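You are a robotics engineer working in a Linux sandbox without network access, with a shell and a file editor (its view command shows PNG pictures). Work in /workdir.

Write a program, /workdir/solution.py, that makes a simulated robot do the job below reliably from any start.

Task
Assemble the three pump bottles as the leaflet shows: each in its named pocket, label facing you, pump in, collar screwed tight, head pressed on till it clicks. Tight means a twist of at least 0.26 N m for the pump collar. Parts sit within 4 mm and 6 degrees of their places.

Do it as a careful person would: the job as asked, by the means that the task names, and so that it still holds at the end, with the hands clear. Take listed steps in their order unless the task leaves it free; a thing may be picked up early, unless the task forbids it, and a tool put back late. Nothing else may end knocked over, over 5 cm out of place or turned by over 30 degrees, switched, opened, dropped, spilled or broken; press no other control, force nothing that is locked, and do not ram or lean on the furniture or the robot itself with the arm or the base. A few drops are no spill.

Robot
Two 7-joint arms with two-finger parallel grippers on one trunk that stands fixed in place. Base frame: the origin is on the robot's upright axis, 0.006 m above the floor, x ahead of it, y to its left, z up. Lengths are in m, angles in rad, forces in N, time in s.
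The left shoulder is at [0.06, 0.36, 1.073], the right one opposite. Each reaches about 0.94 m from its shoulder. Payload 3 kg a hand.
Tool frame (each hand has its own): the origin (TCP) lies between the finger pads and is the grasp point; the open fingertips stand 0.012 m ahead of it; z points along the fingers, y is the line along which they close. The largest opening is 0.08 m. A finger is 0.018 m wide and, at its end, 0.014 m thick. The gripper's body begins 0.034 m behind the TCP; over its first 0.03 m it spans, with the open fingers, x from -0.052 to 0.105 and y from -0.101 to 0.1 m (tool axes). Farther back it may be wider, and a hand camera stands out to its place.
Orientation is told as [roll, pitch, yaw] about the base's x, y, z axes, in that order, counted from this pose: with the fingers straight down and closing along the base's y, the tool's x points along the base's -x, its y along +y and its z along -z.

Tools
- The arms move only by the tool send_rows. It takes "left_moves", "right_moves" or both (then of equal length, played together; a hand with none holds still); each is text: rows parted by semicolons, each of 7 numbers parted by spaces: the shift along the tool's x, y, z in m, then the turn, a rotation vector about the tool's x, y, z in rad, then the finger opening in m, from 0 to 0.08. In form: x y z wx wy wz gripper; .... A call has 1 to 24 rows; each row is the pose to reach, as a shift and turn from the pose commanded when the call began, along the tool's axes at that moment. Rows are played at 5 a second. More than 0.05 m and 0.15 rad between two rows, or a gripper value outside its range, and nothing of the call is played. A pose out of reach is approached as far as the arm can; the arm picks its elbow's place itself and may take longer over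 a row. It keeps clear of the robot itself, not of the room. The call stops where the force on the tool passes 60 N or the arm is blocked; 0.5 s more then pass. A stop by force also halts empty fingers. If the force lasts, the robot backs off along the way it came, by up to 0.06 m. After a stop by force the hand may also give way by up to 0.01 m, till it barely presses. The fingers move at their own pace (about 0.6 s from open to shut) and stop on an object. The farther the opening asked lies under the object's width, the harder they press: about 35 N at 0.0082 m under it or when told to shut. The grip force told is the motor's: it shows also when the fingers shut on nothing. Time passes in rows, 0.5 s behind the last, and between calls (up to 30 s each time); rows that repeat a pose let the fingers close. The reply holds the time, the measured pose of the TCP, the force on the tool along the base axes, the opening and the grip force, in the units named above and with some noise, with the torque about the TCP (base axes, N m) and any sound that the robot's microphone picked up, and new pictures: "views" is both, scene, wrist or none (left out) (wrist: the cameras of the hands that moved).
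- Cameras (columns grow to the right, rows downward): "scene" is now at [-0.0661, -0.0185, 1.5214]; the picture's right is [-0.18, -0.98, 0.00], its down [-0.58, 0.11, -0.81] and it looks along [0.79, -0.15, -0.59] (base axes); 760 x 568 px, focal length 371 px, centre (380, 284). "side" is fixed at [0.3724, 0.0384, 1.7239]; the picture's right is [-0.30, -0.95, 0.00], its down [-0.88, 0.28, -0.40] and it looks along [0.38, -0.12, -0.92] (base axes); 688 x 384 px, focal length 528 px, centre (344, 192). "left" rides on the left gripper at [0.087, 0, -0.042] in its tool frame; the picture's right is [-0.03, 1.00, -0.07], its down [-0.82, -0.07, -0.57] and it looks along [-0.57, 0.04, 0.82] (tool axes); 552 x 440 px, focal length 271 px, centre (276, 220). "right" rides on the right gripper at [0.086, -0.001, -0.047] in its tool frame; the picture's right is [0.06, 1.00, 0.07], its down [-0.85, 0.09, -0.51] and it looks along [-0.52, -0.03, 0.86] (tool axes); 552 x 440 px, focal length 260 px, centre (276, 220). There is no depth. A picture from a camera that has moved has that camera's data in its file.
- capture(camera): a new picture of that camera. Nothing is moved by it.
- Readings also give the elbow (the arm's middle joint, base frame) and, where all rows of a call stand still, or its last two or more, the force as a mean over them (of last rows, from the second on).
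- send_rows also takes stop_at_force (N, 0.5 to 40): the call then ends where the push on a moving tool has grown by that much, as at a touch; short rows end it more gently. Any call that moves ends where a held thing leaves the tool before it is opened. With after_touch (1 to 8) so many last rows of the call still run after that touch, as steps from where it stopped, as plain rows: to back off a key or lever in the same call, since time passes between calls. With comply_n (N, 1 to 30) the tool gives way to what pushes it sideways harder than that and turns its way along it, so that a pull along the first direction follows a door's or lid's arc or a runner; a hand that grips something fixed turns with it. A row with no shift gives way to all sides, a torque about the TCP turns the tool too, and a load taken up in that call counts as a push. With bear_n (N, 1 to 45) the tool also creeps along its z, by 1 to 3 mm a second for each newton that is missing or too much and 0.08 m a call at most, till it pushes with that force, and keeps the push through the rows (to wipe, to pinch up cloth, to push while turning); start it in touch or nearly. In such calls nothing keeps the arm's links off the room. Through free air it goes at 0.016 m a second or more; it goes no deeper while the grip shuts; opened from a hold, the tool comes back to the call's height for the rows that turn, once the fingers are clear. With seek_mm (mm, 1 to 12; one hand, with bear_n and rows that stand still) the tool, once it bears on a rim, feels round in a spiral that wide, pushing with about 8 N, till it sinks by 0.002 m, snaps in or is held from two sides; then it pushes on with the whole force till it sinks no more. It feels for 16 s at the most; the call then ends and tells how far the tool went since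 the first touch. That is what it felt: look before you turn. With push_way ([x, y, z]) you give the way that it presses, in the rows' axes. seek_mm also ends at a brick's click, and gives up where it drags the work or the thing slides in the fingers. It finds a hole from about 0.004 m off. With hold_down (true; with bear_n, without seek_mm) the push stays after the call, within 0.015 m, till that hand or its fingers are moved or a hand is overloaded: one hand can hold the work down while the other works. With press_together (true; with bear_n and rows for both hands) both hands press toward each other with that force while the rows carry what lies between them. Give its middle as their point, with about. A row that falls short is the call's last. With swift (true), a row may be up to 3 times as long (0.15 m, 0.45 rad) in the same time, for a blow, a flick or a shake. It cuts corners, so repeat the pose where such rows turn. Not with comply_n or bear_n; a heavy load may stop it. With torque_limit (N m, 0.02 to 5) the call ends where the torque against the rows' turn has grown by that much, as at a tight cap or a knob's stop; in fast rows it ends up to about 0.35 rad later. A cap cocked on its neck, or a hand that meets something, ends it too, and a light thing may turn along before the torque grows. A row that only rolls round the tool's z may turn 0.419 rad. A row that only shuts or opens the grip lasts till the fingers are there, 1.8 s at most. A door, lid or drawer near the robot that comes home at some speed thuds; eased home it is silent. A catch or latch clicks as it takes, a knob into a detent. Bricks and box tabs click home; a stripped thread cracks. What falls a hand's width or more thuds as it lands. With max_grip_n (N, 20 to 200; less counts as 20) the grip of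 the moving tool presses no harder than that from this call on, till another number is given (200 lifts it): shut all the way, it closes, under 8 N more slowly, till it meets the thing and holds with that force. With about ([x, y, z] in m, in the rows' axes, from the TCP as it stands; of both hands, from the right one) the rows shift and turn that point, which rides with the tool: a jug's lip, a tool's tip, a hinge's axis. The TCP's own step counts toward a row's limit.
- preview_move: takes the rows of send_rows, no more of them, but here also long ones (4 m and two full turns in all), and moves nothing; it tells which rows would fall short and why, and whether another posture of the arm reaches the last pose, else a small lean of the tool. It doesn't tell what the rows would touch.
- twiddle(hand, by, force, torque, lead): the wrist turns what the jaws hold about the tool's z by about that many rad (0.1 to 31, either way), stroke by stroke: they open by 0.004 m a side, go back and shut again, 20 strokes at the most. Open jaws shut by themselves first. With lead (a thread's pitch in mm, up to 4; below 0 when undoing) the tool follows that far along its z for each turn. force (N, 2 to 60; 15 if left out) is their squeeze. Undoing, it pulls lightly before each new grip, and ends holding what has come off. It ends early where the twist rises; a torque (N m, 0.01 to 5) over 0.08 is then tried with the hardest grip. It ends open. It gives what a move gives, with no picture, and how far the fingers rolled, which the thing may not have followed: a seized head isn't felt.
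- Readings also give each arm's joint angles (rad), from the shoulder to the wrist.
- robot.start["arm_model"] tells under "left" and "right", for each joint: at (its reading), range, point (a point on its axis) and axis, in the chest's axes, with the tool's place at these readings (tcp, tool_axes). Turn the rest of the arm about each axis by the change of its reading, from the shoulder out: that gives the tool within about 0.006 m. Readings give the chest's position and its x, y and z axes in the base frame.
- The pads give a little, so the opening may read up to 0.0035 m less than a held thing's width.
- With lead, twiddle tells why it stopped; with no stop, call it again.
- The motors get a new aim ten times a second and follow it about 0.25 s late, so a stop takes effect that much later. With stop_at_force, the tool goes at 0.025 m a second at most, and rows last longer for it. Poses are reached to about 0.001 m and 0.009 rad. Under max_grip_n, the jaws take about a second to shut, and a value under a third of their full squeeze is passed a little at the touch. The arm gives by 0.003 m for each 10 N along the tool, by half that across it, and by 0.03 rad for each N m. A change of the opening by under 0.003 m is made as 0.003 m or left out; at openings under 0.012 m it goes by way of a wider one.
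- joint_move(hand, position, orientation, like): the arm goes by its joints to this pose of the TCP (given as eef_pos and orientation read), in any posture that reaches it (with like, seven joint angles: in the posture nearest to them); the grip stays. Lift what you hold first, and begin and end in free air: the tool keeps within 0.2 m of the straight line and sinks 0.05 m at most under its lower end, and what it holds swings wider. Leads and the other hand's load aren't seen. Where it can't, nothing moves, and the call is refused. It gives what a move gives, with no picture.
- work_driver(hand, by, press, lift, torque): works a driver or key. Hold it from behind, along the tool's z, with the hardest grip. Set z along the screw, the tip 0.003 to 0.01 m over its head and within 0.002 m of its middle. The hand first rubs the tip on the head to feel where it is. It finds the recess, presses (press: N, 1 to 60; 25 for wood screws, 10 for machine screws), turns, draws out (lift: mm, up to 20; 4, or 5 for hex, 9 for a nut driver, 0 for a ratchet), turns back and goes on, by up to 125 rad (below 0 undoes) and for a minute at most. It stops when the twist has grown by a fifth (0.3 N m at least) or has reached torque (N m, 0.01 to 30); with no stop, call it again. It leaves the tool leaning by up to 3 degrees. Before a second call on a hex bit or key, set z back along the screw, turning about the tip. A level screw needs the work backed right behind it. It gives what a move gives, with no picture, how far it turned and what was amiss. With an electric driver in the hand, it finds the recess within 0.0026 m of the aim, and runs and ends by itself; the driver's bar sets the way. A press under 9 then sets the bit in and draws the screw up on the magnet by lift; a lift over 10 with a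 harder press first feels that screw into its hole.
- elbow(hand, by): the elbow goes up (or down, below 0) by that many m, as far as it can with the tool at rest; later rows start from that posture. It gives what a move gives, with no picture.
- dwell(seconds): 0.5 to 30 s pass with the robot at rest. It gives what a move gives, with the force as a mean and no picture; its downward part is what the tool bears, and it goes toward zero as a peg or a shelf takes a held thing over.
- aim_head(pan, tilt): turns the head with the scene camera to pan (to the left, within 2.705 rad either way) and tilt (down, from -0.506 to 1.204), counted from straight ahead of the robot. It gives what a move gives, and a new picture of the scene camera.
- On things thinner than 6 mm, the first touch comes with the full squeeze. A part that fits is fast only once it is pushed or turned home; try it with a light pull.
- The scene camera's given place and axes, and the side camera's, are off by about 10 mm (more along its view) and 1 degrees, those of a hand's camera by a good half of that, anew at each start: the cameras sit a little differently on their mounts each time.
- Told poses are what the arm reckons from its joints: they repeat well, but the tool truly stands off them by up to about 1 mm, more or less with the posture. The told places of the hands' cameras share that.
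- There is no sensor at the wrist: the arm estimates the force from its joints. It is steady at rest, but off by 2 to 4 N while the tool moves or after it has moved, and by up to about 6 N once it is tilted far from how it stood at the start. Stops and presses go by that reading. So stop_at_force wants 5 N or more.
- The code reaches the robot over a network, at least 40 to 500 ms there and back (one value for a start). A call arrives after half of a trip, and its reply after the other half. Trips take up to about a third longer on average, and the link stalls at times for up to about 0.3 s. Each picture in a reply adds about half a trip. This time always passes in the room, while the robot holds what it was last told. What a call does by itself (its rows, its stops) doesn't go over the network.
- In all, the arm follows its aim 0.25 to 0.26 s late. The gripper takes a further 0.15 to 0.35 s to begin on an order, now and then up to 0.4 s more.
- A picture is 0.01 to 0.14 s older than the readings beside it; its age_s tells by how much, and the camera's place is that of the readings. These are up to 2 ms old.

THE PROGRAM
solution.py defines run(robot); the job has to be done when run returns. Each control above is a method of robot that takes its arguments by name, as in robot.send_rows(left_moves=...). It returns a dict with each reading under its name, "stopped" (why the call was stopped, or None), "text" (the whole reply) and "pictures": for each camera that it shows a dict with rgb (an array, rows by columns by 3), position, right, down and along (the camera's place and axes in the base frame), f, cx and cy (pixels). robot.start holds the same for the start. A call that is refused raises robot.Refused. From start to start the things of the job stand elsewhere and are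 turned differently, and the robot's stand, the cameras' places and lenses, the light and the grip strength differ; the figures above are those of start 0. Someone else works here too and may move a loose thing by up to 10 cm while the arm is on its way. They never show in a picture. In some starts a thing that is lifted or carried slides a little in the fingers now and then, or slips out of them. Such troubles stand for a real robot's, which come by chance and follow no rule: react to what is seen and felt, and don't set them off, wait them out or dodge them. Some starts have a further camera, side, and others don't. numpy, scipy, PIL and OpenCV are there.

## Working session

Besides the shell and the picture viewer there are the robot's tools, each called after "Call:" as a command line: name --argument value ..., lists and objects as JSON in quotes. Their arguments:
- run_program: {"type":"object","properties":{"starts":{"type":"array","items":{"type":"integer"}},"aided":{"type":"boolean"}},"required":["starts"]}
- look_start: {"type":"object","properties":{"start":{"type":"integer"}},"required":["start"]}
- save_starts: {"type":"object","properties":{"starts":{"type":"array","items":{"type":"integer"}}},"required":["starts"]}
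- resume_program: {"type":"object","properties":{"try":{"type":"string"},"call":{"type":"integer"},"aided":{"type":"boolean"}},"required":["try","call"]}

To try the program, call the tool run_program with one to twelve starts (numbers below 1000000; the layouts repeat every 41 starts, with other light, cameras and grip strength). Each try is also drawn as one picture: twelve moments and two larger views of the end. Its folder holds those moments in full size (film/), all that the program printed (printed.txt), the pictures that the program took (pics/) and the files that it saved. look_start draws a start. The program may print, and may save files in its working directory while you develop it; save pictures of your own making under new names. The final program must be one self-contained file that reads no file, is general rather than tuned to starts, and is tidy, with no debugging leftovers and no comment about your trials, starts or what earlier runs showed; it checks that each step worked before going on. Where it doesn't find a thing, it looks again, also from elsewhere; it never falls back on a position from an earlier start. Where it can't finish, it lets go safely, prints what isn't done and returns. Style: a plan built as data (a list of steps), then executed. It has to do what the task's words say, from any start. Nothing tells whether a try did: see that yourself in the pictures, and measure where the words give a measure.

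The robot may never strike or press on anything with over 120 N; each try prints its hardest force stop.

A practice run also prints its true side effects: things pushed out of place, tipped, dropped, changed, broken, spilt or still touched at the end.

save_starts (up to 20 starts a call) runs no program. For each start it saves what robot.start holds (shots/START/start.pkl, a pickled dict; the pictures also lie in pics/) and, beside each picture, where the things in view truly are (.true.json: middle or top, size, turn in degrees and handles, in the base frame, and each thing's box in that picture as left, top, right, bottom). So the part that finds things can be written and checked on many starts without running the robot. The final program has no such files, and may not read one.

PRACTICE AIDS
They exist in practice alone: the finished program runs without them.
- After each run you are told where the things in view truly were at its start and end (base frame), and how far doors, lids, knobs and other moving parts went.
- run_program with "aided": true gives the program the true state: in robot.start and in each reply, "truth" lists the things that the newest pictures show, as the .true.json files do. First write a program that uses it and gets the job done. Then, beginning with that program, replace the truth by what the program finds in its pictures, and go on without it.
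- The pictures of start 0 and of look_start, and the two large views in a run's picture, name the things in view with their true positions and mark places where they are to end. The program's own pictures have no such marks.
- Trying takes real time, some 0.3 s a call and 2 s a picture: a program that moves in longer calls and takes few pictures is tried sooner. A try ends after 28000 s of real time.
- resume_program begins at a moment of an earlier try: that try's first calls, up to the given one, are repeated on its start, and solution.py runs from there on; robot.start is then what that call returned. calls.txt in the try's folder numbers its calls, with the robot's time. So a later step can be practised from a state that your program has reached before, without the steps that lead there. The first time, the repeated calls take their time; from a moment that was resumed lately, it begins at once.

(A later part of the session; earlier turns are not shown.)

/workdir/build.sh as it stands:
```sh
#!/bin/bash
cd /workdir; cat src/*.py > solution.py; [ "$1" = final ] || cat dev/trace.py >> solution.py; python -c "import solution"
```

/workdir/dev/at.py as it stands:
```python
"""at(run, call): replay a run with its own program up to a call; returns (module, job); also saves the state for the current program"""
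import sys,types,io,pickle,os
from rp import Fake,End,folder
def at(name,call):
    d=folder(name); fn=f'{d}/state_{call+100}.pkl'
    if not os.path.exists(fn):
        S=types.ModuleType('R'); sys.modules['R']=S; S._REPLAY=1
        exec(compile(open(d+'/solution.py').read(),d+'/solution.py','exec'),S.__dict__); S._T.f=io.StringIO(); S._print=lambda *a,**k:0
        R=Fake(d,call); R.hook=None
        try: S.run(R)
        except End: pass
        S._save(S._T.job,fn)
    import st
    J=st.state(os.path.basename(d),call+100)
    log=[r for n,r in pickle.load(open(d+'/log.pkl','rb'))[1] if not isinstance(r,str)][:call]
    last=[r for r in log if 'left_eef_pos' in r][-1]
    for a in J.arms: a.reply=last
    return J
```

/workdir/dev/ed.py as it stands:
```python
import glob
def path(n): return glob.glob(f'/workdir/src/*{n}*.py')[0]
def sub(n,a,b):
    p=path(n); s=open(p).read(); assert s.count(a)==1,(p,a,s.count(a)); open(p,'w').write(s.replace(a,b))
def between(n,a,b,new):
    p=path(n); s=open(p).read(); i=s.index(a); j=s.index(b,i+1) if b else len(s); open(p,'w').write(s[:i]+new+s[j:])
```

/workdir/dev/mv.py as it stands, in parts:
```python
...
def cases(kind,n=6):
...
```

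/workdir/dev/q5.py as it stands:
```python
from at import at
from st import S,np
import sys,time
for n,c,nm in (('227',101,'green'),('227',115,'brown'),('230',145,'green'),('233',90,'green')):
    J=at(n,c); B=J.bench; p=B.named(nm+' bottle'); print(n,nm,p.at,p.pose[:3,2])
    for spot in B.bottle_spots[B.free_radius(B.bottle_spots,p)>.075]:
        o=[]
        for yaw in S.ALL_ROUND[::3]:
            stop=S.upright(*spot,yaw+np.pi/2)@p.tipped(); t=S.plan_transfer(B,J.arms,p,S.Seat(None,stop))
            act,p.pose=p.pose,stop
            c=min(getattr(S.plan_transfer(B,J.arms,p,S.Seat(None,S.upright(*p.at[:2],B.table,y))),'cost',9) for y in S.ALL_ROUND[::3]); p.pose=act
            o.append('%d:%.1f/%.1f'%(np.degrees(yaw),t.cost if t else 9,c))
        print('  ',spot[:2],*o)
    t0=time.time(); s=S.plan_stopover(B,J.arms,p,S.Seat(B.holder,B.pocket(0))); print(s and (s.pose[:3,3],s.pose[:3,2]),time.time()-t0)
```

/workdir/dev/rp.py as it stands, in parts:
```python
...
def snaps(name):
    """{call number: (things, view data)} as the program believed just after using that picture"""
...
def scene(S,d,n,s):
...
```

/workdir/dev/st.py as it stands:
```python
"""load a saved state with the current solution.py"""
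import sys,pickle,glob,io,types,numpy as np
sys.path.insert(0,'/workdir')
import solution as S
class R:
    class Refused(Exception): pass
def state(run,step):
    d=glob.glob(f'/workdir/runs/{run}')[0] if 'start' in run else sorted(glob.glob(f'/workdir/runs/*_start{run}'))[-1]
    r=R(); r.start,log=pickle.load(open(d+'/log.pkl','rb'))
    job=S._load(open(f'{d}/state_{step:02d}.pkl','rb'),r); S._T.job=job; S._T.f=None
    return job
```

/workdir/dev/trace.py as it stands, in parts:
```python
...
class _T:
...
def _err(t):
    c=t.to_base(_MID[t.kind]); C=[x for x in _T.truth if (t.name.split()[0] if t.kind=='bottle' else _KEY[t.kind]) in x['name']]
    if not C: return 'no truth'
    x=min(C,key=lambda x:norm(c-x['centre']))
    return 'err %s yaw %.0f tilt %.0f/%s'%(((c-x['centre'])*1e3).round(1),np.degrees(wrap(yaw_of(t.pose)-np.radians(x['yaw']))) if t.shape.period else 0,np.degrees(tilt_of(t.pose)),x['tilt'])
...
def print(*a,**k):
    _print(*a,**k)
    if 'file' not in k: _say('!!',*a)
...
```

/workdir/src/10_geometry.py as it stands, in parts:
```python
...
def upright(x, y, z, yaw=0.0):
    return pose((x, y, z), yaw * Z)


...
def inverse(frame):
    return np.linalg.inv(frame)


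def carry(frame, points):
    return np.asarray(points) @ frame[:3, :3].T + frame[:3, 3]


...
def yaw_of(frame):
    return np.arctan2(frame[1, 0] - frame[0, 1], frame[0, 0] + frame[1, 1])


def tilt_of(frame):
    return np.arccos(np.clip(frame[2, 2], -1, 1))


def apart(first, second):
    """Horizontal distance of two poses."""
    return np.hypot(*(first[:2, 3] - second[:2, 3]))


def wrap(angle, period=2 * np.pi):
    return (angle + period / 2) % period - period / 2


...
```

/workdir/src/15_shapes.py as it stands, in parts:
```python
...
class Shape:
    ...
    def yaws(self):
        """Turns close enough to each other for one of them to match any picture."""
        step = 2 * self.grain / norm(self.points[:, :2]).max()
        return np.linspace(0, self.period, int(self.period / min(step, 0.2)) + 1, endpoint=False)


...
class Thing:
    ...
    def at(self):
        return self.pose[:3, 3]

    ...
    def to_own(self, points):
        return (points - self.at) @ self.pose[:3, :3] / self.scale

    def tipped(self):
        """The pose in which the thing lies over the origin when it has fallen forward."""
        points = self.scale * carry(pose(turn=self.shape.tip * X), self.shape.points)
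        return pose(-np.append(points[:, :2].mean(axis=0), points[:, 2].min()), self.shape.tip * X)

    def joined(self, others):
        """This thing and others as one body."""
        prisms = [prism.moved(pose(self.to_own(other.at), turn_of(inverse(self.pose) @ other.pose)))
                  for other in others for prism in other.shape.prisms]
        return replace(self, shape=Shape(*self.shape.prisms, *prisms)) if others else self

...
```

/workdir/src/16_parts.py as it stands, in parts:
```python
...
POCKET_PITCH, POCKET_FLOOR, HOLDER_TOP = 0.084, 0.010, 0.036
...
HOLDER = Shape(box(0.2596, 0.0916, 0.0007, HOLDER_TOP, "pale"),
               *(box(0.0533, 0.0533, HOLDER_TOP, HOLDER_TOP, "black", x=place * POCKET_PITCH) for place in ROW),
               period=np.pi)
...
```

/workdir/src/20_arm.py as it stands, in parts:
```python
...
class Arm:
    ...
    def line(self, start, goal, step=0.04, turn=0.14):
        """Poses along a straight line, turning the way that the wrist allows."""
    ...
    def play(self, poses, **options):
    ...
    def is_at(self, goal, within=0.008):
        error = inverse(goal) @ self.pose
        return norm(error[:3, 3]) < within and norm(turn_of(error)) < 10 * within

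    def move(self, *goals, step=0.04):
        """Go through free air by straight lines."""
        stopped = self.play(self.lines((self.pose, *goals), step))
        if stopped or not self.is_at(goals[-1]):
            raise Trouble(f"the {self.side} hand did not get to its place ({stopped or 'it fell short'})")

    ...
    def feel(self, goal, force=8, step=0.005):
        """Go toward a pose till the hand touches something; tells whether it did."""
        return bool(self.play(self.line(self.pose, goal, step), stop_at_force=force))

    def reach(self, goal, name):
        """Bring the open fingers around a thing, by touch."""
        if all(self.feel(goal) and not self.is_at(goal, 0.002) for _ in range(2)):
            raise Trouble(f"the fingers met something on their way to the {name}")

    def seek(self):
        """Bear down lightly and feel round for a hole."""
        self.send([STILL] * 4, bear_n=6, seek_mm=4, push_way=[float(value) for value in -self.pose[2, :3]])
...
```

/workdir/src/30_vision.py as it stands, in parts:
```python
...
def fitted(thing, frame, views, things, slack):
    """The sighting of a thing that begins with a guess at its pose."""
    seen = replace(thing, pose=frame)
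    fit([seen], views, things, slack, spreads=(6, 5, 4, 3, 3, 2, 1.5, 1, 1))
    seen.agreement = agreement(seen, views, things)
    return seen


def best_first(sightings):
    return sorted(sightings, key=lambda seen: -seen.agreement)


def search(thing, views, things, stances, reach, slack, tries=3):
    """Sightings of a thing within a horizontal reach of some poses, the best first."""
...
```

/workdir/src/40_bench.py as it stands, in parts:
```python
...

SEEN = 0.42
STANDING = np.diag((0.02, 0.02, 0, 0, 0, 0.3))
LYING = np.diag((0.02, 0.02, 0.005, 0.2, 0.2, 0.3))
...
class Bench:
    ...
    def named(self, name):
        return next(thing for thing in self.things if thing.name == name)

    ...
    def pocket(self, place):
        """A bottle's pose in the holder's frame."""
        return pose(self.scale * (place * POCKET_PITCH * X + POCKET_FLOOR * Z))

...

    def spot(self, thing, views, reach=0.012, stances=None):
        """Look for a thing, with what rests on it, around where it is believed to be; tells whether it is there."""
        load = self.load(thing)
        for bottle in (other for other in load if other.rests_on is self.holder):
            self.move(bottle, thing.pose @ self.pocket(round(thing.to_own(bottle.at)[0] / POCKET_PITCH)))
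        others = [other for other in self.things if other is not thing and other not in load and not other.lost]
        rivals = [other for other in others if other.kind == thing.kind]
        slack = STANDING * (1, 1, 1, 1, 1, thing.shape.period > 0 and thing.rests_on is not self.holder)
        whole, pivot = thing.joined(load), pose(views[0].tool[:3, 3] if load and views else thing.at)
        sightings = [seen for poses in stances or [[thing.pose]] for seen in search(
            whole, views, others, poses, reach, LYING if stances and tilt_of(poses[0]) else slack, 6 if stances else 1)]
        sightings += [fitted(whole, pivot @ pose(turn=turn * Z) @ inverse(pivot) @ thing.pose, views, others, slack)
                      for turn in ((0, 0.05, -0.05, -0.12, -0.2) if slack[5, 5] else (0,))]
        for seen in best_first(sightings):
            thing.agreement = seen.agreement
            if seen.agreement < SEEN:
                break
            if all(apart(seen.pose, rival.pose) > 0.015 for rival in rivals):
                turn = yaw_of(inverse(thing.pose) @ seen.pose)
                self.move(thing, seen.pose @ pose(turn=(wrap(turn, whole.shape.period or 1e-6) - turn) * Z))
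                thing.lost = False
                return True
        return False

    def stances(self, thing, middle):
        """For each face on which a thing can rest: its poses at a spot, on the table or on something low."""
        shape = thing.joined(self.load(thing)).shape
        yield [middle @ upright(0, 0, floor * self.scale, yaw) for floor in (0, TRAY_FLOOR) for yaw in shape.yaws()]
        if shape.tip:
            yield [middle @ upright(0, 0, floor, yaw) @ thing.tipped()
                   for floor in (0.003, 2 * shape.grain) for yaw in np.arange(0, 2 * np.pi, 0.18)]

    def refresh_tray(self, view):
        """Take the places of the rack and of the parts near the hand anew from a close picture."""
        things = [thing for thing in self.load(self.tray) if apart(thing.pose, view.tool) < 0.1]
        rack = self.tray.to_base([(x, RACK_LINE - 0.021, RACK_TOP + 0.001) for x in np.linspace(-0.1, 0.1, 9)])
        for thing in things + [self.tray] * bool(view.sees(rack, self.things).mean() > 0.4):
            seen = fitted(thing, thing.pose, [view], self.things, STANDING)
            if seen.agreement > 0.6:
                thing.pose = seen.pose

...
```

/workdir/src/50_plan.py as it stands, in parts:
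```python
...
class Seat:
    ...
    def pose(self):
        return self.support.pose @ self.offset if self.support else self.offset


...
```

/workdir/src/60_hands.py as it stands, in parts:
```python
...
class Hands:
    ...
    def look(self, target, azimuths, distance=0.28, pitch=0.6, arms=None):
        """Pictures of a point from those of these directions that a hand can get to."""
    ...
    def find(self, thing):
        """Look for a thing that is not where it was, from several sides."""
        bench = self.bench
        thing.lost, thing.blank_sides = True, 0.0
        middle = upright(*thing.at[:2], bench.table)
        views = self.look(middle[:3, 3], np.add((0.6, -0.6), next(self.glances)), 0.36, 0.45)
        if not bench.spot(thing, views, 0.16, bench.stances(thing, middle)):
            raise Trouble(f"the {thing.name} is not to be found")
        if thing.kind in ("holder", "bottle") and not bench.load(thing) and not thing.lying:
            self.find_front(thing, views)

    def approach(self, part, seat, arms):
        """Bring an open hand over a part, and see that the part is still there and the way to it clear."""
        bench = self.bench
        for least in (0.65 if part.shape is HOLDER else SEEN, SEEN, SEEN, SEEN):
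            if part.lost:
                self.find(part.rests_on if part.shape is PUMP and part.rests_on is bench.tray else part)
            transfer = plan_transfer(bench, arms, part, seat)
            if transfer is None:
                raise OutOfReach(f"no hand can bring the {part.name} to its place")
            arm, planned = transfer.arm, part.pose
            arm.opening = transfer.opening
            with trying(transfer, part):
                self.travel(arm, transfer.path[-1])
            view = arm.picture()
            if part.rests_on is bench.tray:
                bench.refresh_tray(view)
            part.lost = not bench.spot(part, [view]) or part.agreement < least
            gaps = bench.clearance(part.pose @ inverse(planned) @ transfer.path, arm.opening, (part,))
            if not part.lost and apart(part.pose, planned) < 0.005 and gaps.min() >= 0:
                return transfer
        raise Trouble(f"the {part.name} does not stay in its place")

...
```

```bash
cd /workdir/dev && python - <<'E'
from ed import *
sub('40_','''                turn = yaw_of(inverse(thing.pose) @ seen.pose)
''','''                turn = 0 if seen.lying else yaw_of(inverse(thing.pose) @ seen.pose)
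''')
sub('20_','''        """Go toward a pose till the hand touches something; tells whether it did."""
        return bool(self.play(self.line(self.pose, goal, step), stop_at_force=force))
''','''        """Go toward a pose till the hand touches something; tells whether it did.

        The force estimate jumps as the arm sets off, so a light touch right at the start is tried again.
        """
        start = self.pose
        stopped = self.play(self.line(start, goal, step), stop_at_force=force)
        if stopped and force < 10 and self.is_at(start, 0.001):
            stopped = self.play(self.line(start, goal, step), stop_at_force=force)
        return bool(stopped)
''')
E
cd .. && ./build.sh && cd dev && sed -i "s/; print(n,nm,p.at,p.pose\[:3,2\])/; p.pose=max((p.pose@S.pose(turn=y*S.Z) for y in S.ALL_ROUND[::6]),key=lambda T:T[2,1]); print(n,nm)/" q5.py && timeout 550 python q5.py
```

```text
227 green
   [0.7792 0.3923] 0:3.7/9.0 45:0.6/9.0 90:9.0/1.0 135:0.3/9.0 180:0.7/9.0 224:0.3/1.8 270:0.2/9.0 315:9.0/9.0
   [0.729 0.498] 0:9.0/9.0 45:0.2/9.0 90:0.4/9.0 135:1.5/9.0 180:9.0/2.0 224:9.0/0.5 270:9.0/1.3 315:9.0/9.0
(array([0.758 , 0.1921, 0.7719]), array([ 0.0281, -0.9996,  0.    ])) 15.170616865158081
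227 brown
   [0.672  0.3643] 0:3.3/0.6 45:2.9/0.1 90:2.9/0.5 135:2.9/0.2 180:2.8/1.3 224:2.9/0.6 270:3.3/1.0 315:7.2/0.7
   [0.7792 0.3923] 0:3.4/2.0 45:2.9/1.3 90:2.9/0.5 135:2.9/0.5 180:2.8/0.6 224:2.9/0.5 270:3.2/0.6 315:9.0/9.0
   [0.729 0.498] 0:9.0/1.3 45:3.5/9.0 90:3.5/9.0 135:3.5/9.0 180:9.0/0.7 224:6.5/0.4 270:3.0/0.5 315:9.0/9.0
(array([0.76  , 0.18  , 0.7475]), array([0., 0., 1.])) 3.1367807388305664
230 green
   [0.8405 0.3917] 0:0.4/9.0 45:9.0/9.0 90:0.9/9.0 135:9.0/0.6 180:9.0/9.0 224:2.3/2.4 270:0.8/1.4 315:0.5/9.0
   [0.7296 0.4073] 0:1.2/6.2 45:1.5/0.8 90:9.0/1.2 135:9.0/9.0 180:9.0/9.0 224:0.5/9.0 270:0.5/5.6 315:0.4/9.0
(array([0.8383, 0.4732, 0.7725]), array([ 0.0275, -0.9996,  0.    ])) 37.524062633514404
233 green
   [0.719  0.4933] 0:0.0/1.8 45:0.1/9.0 90:0.8/9.0 135:9.0/9.0 180:0.9/2.8 224:0.2/0.5 270:0.1/1.0 315:0.1/9.0
   [0.7882 0.3861] 0:0.1/9.0 45:1.0/9.0 90:9.0/0.5 135:9.0/9.0 180:0.6/9.0 224:0.1/9.0 270:0.1/9.0 315:9.0/9.0
(array([0.5084, 0.483 , 0.7707]), array([ 0.9991, -0.0419,  0.    ])) 24.70900869369507
```

```bash
cd /workdir/dev && python - <<'E'
from ed import *
between('15_','    def tipped(self):','    def joined','''    def tipped(self, share=1.0):
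        """The pose in which the thing rests over the origin when it has fallen forward, or a share of the way."""
        turn = share * self.shape.tip * X
        points = self.scale * carry(pose(turn=turn), self.shape.points)
        return pose(-np.append(points[:, :2].mean(axis=0), points[:, 2].min()), turn)

''')
between('40_','    def spot(self, thing','    def refresh_tray','''    def spot(self, thing, views, reach=0.012, stances=None, least=SEEN):
        """Look for a thing, with what rests on it, around where it is believed to be; tells whether it is there."""
        load = self.load(thing)
        for bottle in (other for other in load if other.rests_on is self.holder):
            self.move(bottle, thing.pose @ self.pocket(round(thing.to_own(bottle.at)[0] / POCKET_PITCH)))
        others = [other for other in self.things if other is not thing and other not in load and not other.lost]
        rivals = [other for other in others if other.kind == thing.kind]
        slack = STANDING * (1, 1, 1, 1, 1, thing.shape.period > 0 and thing.rests_on is not self.holder)
        whole, pivot = thing.joined(load), pose(views[0].tool[:3, 3] if load and views else thing.at)
        if stances:
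            sightings = [seen for poses in stances for seen in search(
                whole, views, others, poses, reach, LYING if tilt_of(poses[0]) else slack, tries=6)]
        else:
            sightings = search(whole, views, others, [thing.pose], reach, slack, tries=1) + [
                fitted(whole, pivot @ pose(turn=turn * Z) @ inverse(pivot) @ thing.pose, views, others, slack)
                for turn in ((0, 0.05, -0.05, -0.12, -0.2) if slack[5, 5] else (0,))]
        for seen in best_first(sightings):
            thing.agreement = seen.agreement
            if seen.agreement < least:
                break
            if all(apart(seen.pose, rival.pose) > 0.019 * self.scale for rival in rivals):
                turn = 0 if seen.lying else yaw_of(inverse(thing.pose) @ seen.pose)
                self.move(thing, seen.pose @ pose(turn=(wrap(turn, whole.shape.period or 1e-6) - turn) * Z))
                thing.lost = False
                return True
        return False

    def spot_anywhere(self, thing, views, middle, reach):
        """Look for a thing that stands, on the table or on a tray, or else has fallen over, there or on the holder."""
        standing = [[middle @ upright(0, 0, floor * self.scale, yaw)
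                     for floor in (0, TRAY_FLOOR) for yaw in thing.joined(self.load(thing)).shape.yaws()]]
        fallen = [[middle @ upright(0, 0, floor, yaw) @ thing.tipped(share) for yaw in np.arange(0, 2 * np.pi, 0.18)]
                  for floor, share in ((0.003, 1), (HOLDER_TOP, 1), (0.003, 0.75)) if thing.shape.tip]
        return (self.spot(thing, views, reach, standing, CLEARLY_SEEN if fallen else SEEN)
                or bool(fallen) and self.spot(thing, views, reach, standing + fallen))

''')
sub('40_','SEEN = 0.42','SEEN, CLEARLY_SEEN = 0.42, 0.65')
sub('60_','bench.spot(thing, views, 0.16, bench.stances(thing, middle))','bench.spot_anywhere(thing, views, middle, 0.18)')
sub('60_','(0.65 if part.shape is HOLDER','(CLEARLY_SEEN if part.shape is HOLDER')
sub('60_','not bench.spot(part, [view]) or part.agreement < least','not bench.spot(part, [view], least=least)')
E
cd .. && ./build.sh && cd dev && cat > fb.py <<'E'
"""re-run every find of some runs offline"""
import sys,time,re,glob
from rp import snaps,scene
from st import S,np
import io
for d in sorted(glob.glob('/workdir/runs/'+sys.argv[1]+'*')):
    L=open(d+'/trace.txt').read().split('\n'); cases=[]; pics=[]
    for l in L:
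        if 'find.look.picture' in l: pics.append(int(l.split()[0]))
        elif ' spot ' in l and pics: cases.append((re.match(r' *spot (.*?) (True|False)',l)[1],pics)); pics=[]
    if not cases: continue
    _,sn=snaps(d.split('/')[-1])
    for name,pics in cases:
        if pics[-1] not in sn: continue
        B,v=scene(S,d,pics[0],sn[pics[0]]); V=[scene(S,d,n,sn[n])[1] for n in pics]; t=B.named(name); S._T.truth=sum((sn[n]['truth'] for n in pics),[]); t0=time.time()
        r=B.spot_anywhere(t,V,S.upright(*t.at[:2],B.table),.18)
        print(d[-12:],pics,name,r,'%.2f'%t.agreement,S._err(t) if S._T.truth else t.at,'%.0fs'%(time.time()-t0),flush=True)
E
timeout 570 python fb.py 033_start23[03] & timeout 570 python fb.py 033_start227; wait
```

```text
033_start227 [89, 91] green bottle True 0.80 err [-0.2 -0.4 -2.5] yaw -180 tilt 96/90 13s
033_start227 [94, 96] green bottle True 0.77 err [ 0.6 -0.1 -3.1] yaw 180 tilt 95/90 13s
033_start227 [99, 101] green bottle True 0.68 err [-0.5 -0.3 -2.9] yaw -179 tilt 97/90 13s
033_start227 [113, 115] brown bottle True 0.73 err [-0.1 -0.6  2. ] yaw -175 tilt 90/90 13s
033_start230 [89, 91] blue bottle True 0.83 err [-0.3 -0.9  1.9] yaw 2 tilt 91/90 14s
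033_start230 [105, 107] blue bottle True 0.83 err [ 0.5 -0.4  1.2] yaw -1 tilt 0/0 1s
033_start230 [143, 145] green bottle True 0.73 err [ 3.6 -0.5 -0.9] yaw 3 tilt 84/83 13s
033_start230 [159, 161] brown bottle True 0.55 err [ 1.7 -1.2  0.5] yaw -86 tilt 89/90 12s
033_start233 [57, 59] blue bottle True 0.76 err [1.  0.8 0.2] yaw -0 tilt 0/0 2s
033_start233 [88, 90] green bottle True 0.69 err [1.1 1.3 1.2] yaw -115 tilt 90/90 12s
033_start233 [102, 104] brown bottle True 0.55 err [ 3.1  1.5 -5.5] yaw 84 tilt 62/58 12s
033_start233 [107, 109] brown bottle True 0.49 err [ 3.3  3.7 -6.9] yaw 80 tilt 60/58 12s
033_start233 [112, 114] brown bottle False 0.31 err [10.7 -7.5 67.7] yaw -32 tilt 0/58 12s
033_start233 [117, 119] brown bottle True 0.52 err [ 6.2  1.7 -8.9] yaw 92 tilt 62/58 12s
```

```bash
cd /workdir && ls && wc -l src/*.py && cat build.sh && ls runs 2>/dev/null | tail -20
```

```text
build.sh
dev
pics
resume.sh
runs
shots
solution.py
src
start0
t2.sh
tr.sh
view
  110 src/10_geometry.py
  148 src/15_shapes.py
   45 src/16_parts.py
  225 src/20_arm.py
  213 src/30_vision.py
  285 src/40_bench.py
  309 src/50_plan.py
  215 src/60_hands.py
  312 src/70_job.py
 1862 total
#!/bin/bash
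cd /workdir; cat src/*.py > solution.py; [ "$1" = final ] || cat dev/trace.py >> solution.py; python -c "import solution"
030_start222
030_start223
030_start224
030_start225
031_start211
031_start226
031_start227
031_start228
031_start229
031_start230
032_start226
032_start231
032_start232
032_start233
032_start234
032_start235
033_start227
033_start230
033_start231
033_start233
```

```bash
cd /workdir && cat src/70_job.py
```

```text
# ---------------------------------------------------------------- the steps of the job

STROKE, FREE_THREAD = 2.35, 10.0
TIGHT_ENOUGH, TIGHT = 0.38, 0.46
STIFFNESS = 3600
SEAT_HEIGHTS = {"pump": BOTTLE_TOP, "collar": BOTTLE_TOP - COLLAR_LOOSE, "head": BOTTLE_TOP + STEM_TOP - HEAD_DEPTH}


class Job(Hands):
    def __init__(self, robot):
        super().__init__(robot)
        self.viewpoints = itertools.cycle([(0, 0, 0), (0.04, 0.05, -0.04), (-0.03, -0.05, 0.03), (0.06, -0.03, 0.02)])
        self.chosen, self.turned = {}, dict.fromkeys(ROW, 0.0)

    def survey(self):
        bench = self.bench = Bench()
        offset, views = next(self.viewpoints), []
        for arm, sides in ((self.right, (-0.05, -0.3)), (self.left, (0.18, 0.45))):
            arm.balance, arm.mount_error, arm.opening = None, np.zeros(6), WIDE_OPEN
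            for side in sides:
                self.travel(arm, tool_pose(np.add((0.62, side, 1.1), offset), lean=-0.15))
                views.append(arm.picture())
        views.sort(key=lambda view: view.eye[1])
        bench.find_holder(views)
        bench.find_parts(views[2:], views[:2])
        bench.map_table(views)
        bottles = [thing for thing in bench.things if thing.kind == "bottle"]
        among_bottles = np.mean([bottle.at for bottle in bottles], axis=0) + 0.06 * Z
        views += self.look(among_bottles, (-1.1, 0, 1.1), arms=[self.left])
        views += self.look(bench.holder.at, (0.5,), arms=[self.right])
        views += self.look(bench.tray.at + 0.06 * Z, yaw_of(bench.tray.pose) + np.array([2.4, 1.5]), 0.25,
                           arms=[self.right])
        bench.calibrate(views, 0.03)
        bench.map_table(views)
        bench.set_height(self.touch_table(), views)
        bench.bottle_spots = np.array([bottle.at for bottle in bottles])
        for thing in (bench.holder, *bottles):
            self.find_front(thing, views)

    def touch_table(self):
        """The table's height, from a light touch of the shut fingers on a bare spot."""
        bench, arm = self.bench, self.right
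        spots = GROUND[bench.room > 0.03][::5] + bench.table * Z
        for spot in spots[np.argsort(norm(spots - bench.holder.at + 0.15 * X + 0.1 * Y))]:
            tool = tool_pose(spot + FINGERTIP * Z)
            if path_cost(bench, arm, rising(shifted(tool, 0.012 * Z), 0.05), 0, ()) < 0.15:
                arm.opening = 0.0
                self.travel(arm, shifted(tool, 0.02 * Z))
                if arm.feel(shifted(tool, -0.012 * Z), force=6, step=0.002) and arm.is_at(tool, 0.008):
                    arm.send([STILL] * 6, bear_n=7)
                    height = arm.pose[2, 3] - FINGERTIP
                    arm.move(shifted(tool, HOVER * Z))
                    return height
                break
        raise Trouble("the table was not felt where it is seen")

    def face_holder(self):
        bench = self.bench
        if bench.holder.lost:
            self.find(bench.holder)
        place = next((place for place in holder_places(bench, self.left, self.right)[:40]
                      if plan_transfer(bench, self.arms, bench.holder, Seat(None, place))), None)
        if place is None:
            raise Trouble("there is no room to turn the holder")
        if place is not bench.holder.pose:
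            self.bring(bench.holder, Seat(None, place))
        views = self.look_from_front(bench.holder.at)
        bench.holder.lost = not bench.spot(bench.holder, views)
        evidence, bench.order = bench.read_plates(views)
        if bench.holder.lost or evidence[0] <= 0:
            self.find(bench.holder)
            raise Trouble("the name plates are not to be seen in front")

    def look_from_front(self, target, azimuths=(0,)):
        return self.look(target, np.add(azimuths, wrap(yaw_of(self.bench.holder.pose) - FACING_ROBOT)), pitch=0.75)

    def bring(self, part, seat, stopovers=2):
        """Get a part onto its seat, if need be by way of other places."""
        if seat.support and part.lost and apart(part.pose, seat.pose) < 0.02:
            part.rests_on = seat.support
            if not self.sits(part, seat, self.look_from_front(seat.pose[:3, 3], (0.5, -0.5))):
                part.rests_on = None
        if seat.support and part.rests_on is seat.support:
            return
        try:
            self.take(part, seat)
            self.deliver()
        except OutOfReach:
            stop = stopovers and part.shape.tip and plan_stopover(self.bench, self.arms, part, seat)
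            if not stop:
                raise
            was_lying = part.lying
            self.take(part, stop)
            self.deliver()
            part.lost = was_lying
            self.bring(part, seat, stopovers - 1)

    def bottle_at(self, place):
        return self.bench.named(f"{self.bench.order[ROW.index(place)]} bottle")

    def seat_bottle(self, place):
        bench, bottle = self.bench, self.bottle_at(place)
        self.bring(bottle, Seat(bench.holder, bench.pocket(place)))
        views = self.look_from_front(bottle.at + 0.05 * Z)
        bench.spot(bench.holder, views)
        self.find_front(bottle, views)
        if abs(yaw_of(inverse(bench.holder.pose) @ bottle.pose)) > 0.1:
            bottle.rests_on = None
            raise Trouble("the label does not face the front")

    def seat_for(self, kind, place):
        return Seat(self.bottle_at(place), pose(self.bench.scale * SEAT_HEIGHTS[kind] * Z))

    def mount(self, kind, place):
        """Put the handiest loose part of a kind on a bottle."""
        bench, seat = self.bench, self.seat_for(kind, place)
        part = self.chosen.get((kind, place))
        if part is None or not (part.lost or part.rests_on is seat.support):
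            self.chosen[kind, place] = None
            costs = {part: getattr(plan_transfer(bench, self.arms, part, seat), "cost", np.inf)
                     for part in bench.things if part.kind == kind and part not in self.chosen.values()}
            part = self.chosen[kind, place] = min(costs, key=costs.get)
            if kind == "collar" and costs[part] > AWKWARD:
                with contextlib.suppress(OutOfReach):
                    self.rake(part, place)
                self.deliver()
        self.bring(part, seat)

    def rake(self, collar, place):
        """Draw a collar away from the rack with the tube of a pump."""
        bench, pump = self.bench, self.chosen["pump", place]
        goal = rake_goal(bench, self.arms, collar, self.seat_for("collar", place))
        plan_rake(bench, self.right, inverse(tool_pose(PUMP_GRIP * Z)), collar, goal)
        arm = self.take(pump, self.seat_for("pump", place), [self.right])
        outside, over, *stroke = plan_rake(bench, arm, arm.held_pose, collar, goal)
        self.travel(arm, outside)
        arm.move(over, step=0.015)
        view, planned = arm.picture(), collar.at - pump.to_base(-TUBE_LENGTH * Z)
        bench.spot_in_hand(arm, view)
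        if bench.spot(collar, [view]):
            change = collar.at - pump.to_base(-TUBE_LENGTH * Z) - planned
            arm.settle(shifted(over, change))
            arm.move(*(shifted(corner, change) for corner in stroke), step=0.006)
        arm.move(outside, step=0.015)
        collar.pose, collar.failed_grips = pose(goal), ()
        collar.lost = not bench.spot(collar, [arm.picture()])

    def screw_collar(self, place):
        bench, bottle, collar = self.bench, self.bottle_at(place), self.chosen["collar", place]
        height = (BOTTLE_TOP + STEM_TOP) * bench.scale - 0.029
        sunk = min(COLLAR_LOOSE + THREAD_PITCH * self.turned[place] / (2 * np.pi), COLLAR_TIGHT)
        collar.pose = bottle.pose @ pose(bench.scale * (BOTTLE_TOP - sunk) * Z)
        sweep = np.linspace(STROKE / 2, -STROKE / 2, 5)
        arm, yaw = min(itertools.product(self.arms, yaw_of(bench.holder.pose) + np.array([0, np.pi])),
                       key=lambda way: 0.3 * way[0].is_at(way[0].home) + way[0].strain(
                           np.array([tool_pose(bottle.at + height * Z, way[1] + turn) for turn in sweep])).max())
        arm.opening = COLLAR_WIDTH * bench.scale + 0.01
        self.travel(arm, tool_pose(bottle.at + (height + 0.055) * Z, yaw + STROKE / 2))
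        view = arm.picture()
        if not (bench.spot(bench.holder, [view]) and bench.spot(bottle, [view])):
            self.find(bench.holder)
            raise Trouble("the holder is not where it was")
        start = tool_pose(bottle.at + height * Z, yaw + STROKE / 2)
        arm.settle(shifted(start, 0.05 * Z))
        arm.reach(start, collar.name)
        idle = []
        for _ in range(12):
            arm.grip(COLLAR_WIDTH * bench.scale, collar.name)
            idle.append(arm.twist)
            self.turned[place] += STROKE
            if self.turned[place] < FREE_THREAD:
                tight = self.run_down(arm, idle)
            else:
                tight = self.tighten(arm, np.median(idle))
            if tight:
                self.let_go(arm, collar, Seat(bottle, pose(bench.scale * (BOTTLE_TOP - COLLAR_TIGHT) * Z)))
                return
            arm.release()
            arm.roll_to(start)
        raise Trouble("the collar does not get tight")

    @staticmethod
    def run_down(arm, idle):
        """One brisk stroke along the free part of the thread."""
        rows = [((0.002 + THREAD_PITCH * turn / (2 * np.pi)) * Z, turn * Z) for turn in np.linspace(0, STROKE, 9)]
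        arm.send([*rows, (rows[-1][0] - rows[0][0], rows[-1][1])], torque_limit=0.6)
        idle.append(arm.twist)

    @staticmethod
    def tighten(arm, idle):
        """Bear down, so that the holder stays, and turn in small steps; tells whether the twist reached its measure."""
        press, turned, twists, stops = min(40.0, float(arm.reading("finger_force"))), 0, [0] * 6, 0
        bearing_down = [(share * press / STIFFNESS * Z, 0 * Z) for share in (0.4, 0.7, 1)]
        arm.send(bearing_down)
        while turned < STROKE:
            step = 0.1 if np.mean(twists[-2:]) < 0.15 else 0.035
            feed = (press - arm.reading("ft_force")[2]) / STIFFNESS
            if arm.send([(np.clip(feed, -0.003, 0.003) * Z, step * Z)]):
                stops += 1
                if stops > 2 or arm.send(bearing_down):
                    raise Trouble("the hand was stopped on the collar")
            turned += step
            twists.append(arm.twist - idle)
            if np.mean(twists[-3:]) > TIGHT or np.mean(twists[-6:]) > TIGHT_ENOUGH:
                break
        arm.send([(0 * Z, -0.015 * Z)] * 5, bear_n=1)
        return turned < STROKE

    def press_head(self, place):
        """Press a head home and level with the shut fingertips, and feel its height."""
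        bench, head, seat = self.bench, self.chosen["head", place], self.seat_for("head", place)
        top = seat.pose[:3, 3] + (HEAD_TOP * bench.scale + FINGERTIP) * Z
        ways = [(arm, tool_pose(top, yaw_of(seat.pose) - FACING_ROBOT, lean)) for arm in self.arms for lean in LEANS]
        arm, tool = min(ways, key=lambda way: strain_cost(way[0].strain(shifted(way[1], 0.03 * Z)))
                        + way[0].is_at(way[0].home) + 30 * tilt_of(way[1] @ FINGERS_DOWN))
        arm.opening = 0.0
        self.travel(arm, shifted(tool, 0.03 * Z))
        arm.move(shifted(tool, 0.012 * Z), step=0.01)
        for step in (0.002, 0.003):
            arm.feel(shifted(tool, -0.004 * Z))
            arm.shove(step)
            proud = arm.pose[2, 3] - top[2]
            if proud < 0.003:
                break
        arm.move(shifted(tool, 0.03 * Z), step=0.01)
        if abs(proud) > 0.003 or not self.sits(head, seat, [arm.picture()]):
            raise Trouble("the head does not go home")

    def aim_spout(self, place):
        """Turn a head on its stem, if its spout does not point to the front."""
        head, seat, size = self.chosen["head", place], self.seat_for("head", place), self.bench.scale
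        tool = tool_pose(HEAD_GRIP * size * Z, -FACING_ROBOT)
        for _ in range(3):
            if abs(yaw_of(inverse(seat.pose) @ head.pose)) < 0.05:
                return
            arm = min(self.arms, key=lambda arm: arm.strain(seat.pose @ tool) + 0.3 * arm.is_at(arm.home))
            arm.opening = HEAD_WIDTH * size + 0.012
            self.travel(arm, shifted(head.pose @ tool, 0.04 * Z))
            arm.reach(head.pose @ tool, head.name)
            arm.grip(HEAD_WIDTH * size, head.name)
            arm.move(seat.pose @ tool)
            self.let_go(arm, head, seat)
        raise Trouble("the spout does not turn to the front")

    def inspect(self):
        """See the whole set from two sides: the spouts in front, and every part in its place."""
        bench = self.bench
        views = self.look_from_front(bench.holder.at + 0.09 * Z, (0.5, -0.5))
        if not bench.spot(bench.holder, views):
            self.find(bench.holder)
            raise Trouble("the holder is not where it was")
        for place in ROW:
            head, seat = self.chosen["head", place], self.seat_for("head", place)
            if self.sits(head, seat, views) and abs(yaw_of(inverse(seat.pose) @ head.pose)) > 0.07:
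                self.aim_spout(place)
                raise Trouble("a spout had to be turned")
        for part in bench.load(bench.holder):
            seen = fitted(part, part.pose, views, bench.things, FLOATING)
            if part.shape is not PUMP and (seen.agreement < SEEN or norm(seen.at - part.at) > 0.004):
                raise Trouble(f"the {part.name} does not sit as it should")


@dataclass(frozen=True)
class Step:
    what: str
    action: object
    arguments: tuple = ()
    any_order: bool = False


POCKETS = dict(zip(ROW, ("left", "middle", "right")))
PLAN = [Step("look over the table", Job.survey),
        Step("set the holder with its name plates to the front", Job.face_holder),
        *(Step(f"stand the {POCKETS[place]} bottle in its pocket", Job.seat_bottle, (place,), any_order=True)
          for place in ROW[::-1]),
        *(Step(f"put the {POCKETS[place]} pump in", Job.mount, ("pump", place)) for place in ROW),
        *(step for place in ROW for step in (
            Step(f"lay the {POCKETS[place]} collar on", Job.mount, ("collar", place)),
            Step(f"screw the {POCKETS[place]} collar tight", Job.screw_collar, (place,)))),
        *(step for place in ROW for step in (
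            Step(f"put the {POCKETS[place]} head on", Job.mount, ("head", place)),
            Step(f"press the {POCKETS[place]} head home", Job.press_head, (place,)),
            Step(f"point the {POCKETS[place]} spout to the front", Job.aim_spout, (place,)))),
        Step("check the finished set", Job.inspect)]
ATTEMPTS = 5


def carry_out(job, step):
    """Try a step, and again after a trouble; tells whether it was done."""
    for _ in range(ATTEMPTS):
        try:
            job.deliver()
            step.action(job, *step.arguments)
            return True
        except Trouble as trouble:
            print(f"Trying to {step.what}: {trouble}.")
            job.back_off()
    return False


def run(robot):
    job, undone = Job(robot), list(PLAN)
    while undone:
        due = list(itertools.takewhile(lambda step: step.any_order, undone)) or undone[:1]
        done = next((step for step in due if carry_out(job, step)), None)
        if done is None:
            break
        undone.remove(done)
    job.withdraw()
    print(f"Not done: {'; '.join(step.what for step in undone)}." if undone else "The three bottles are assembled.")
```

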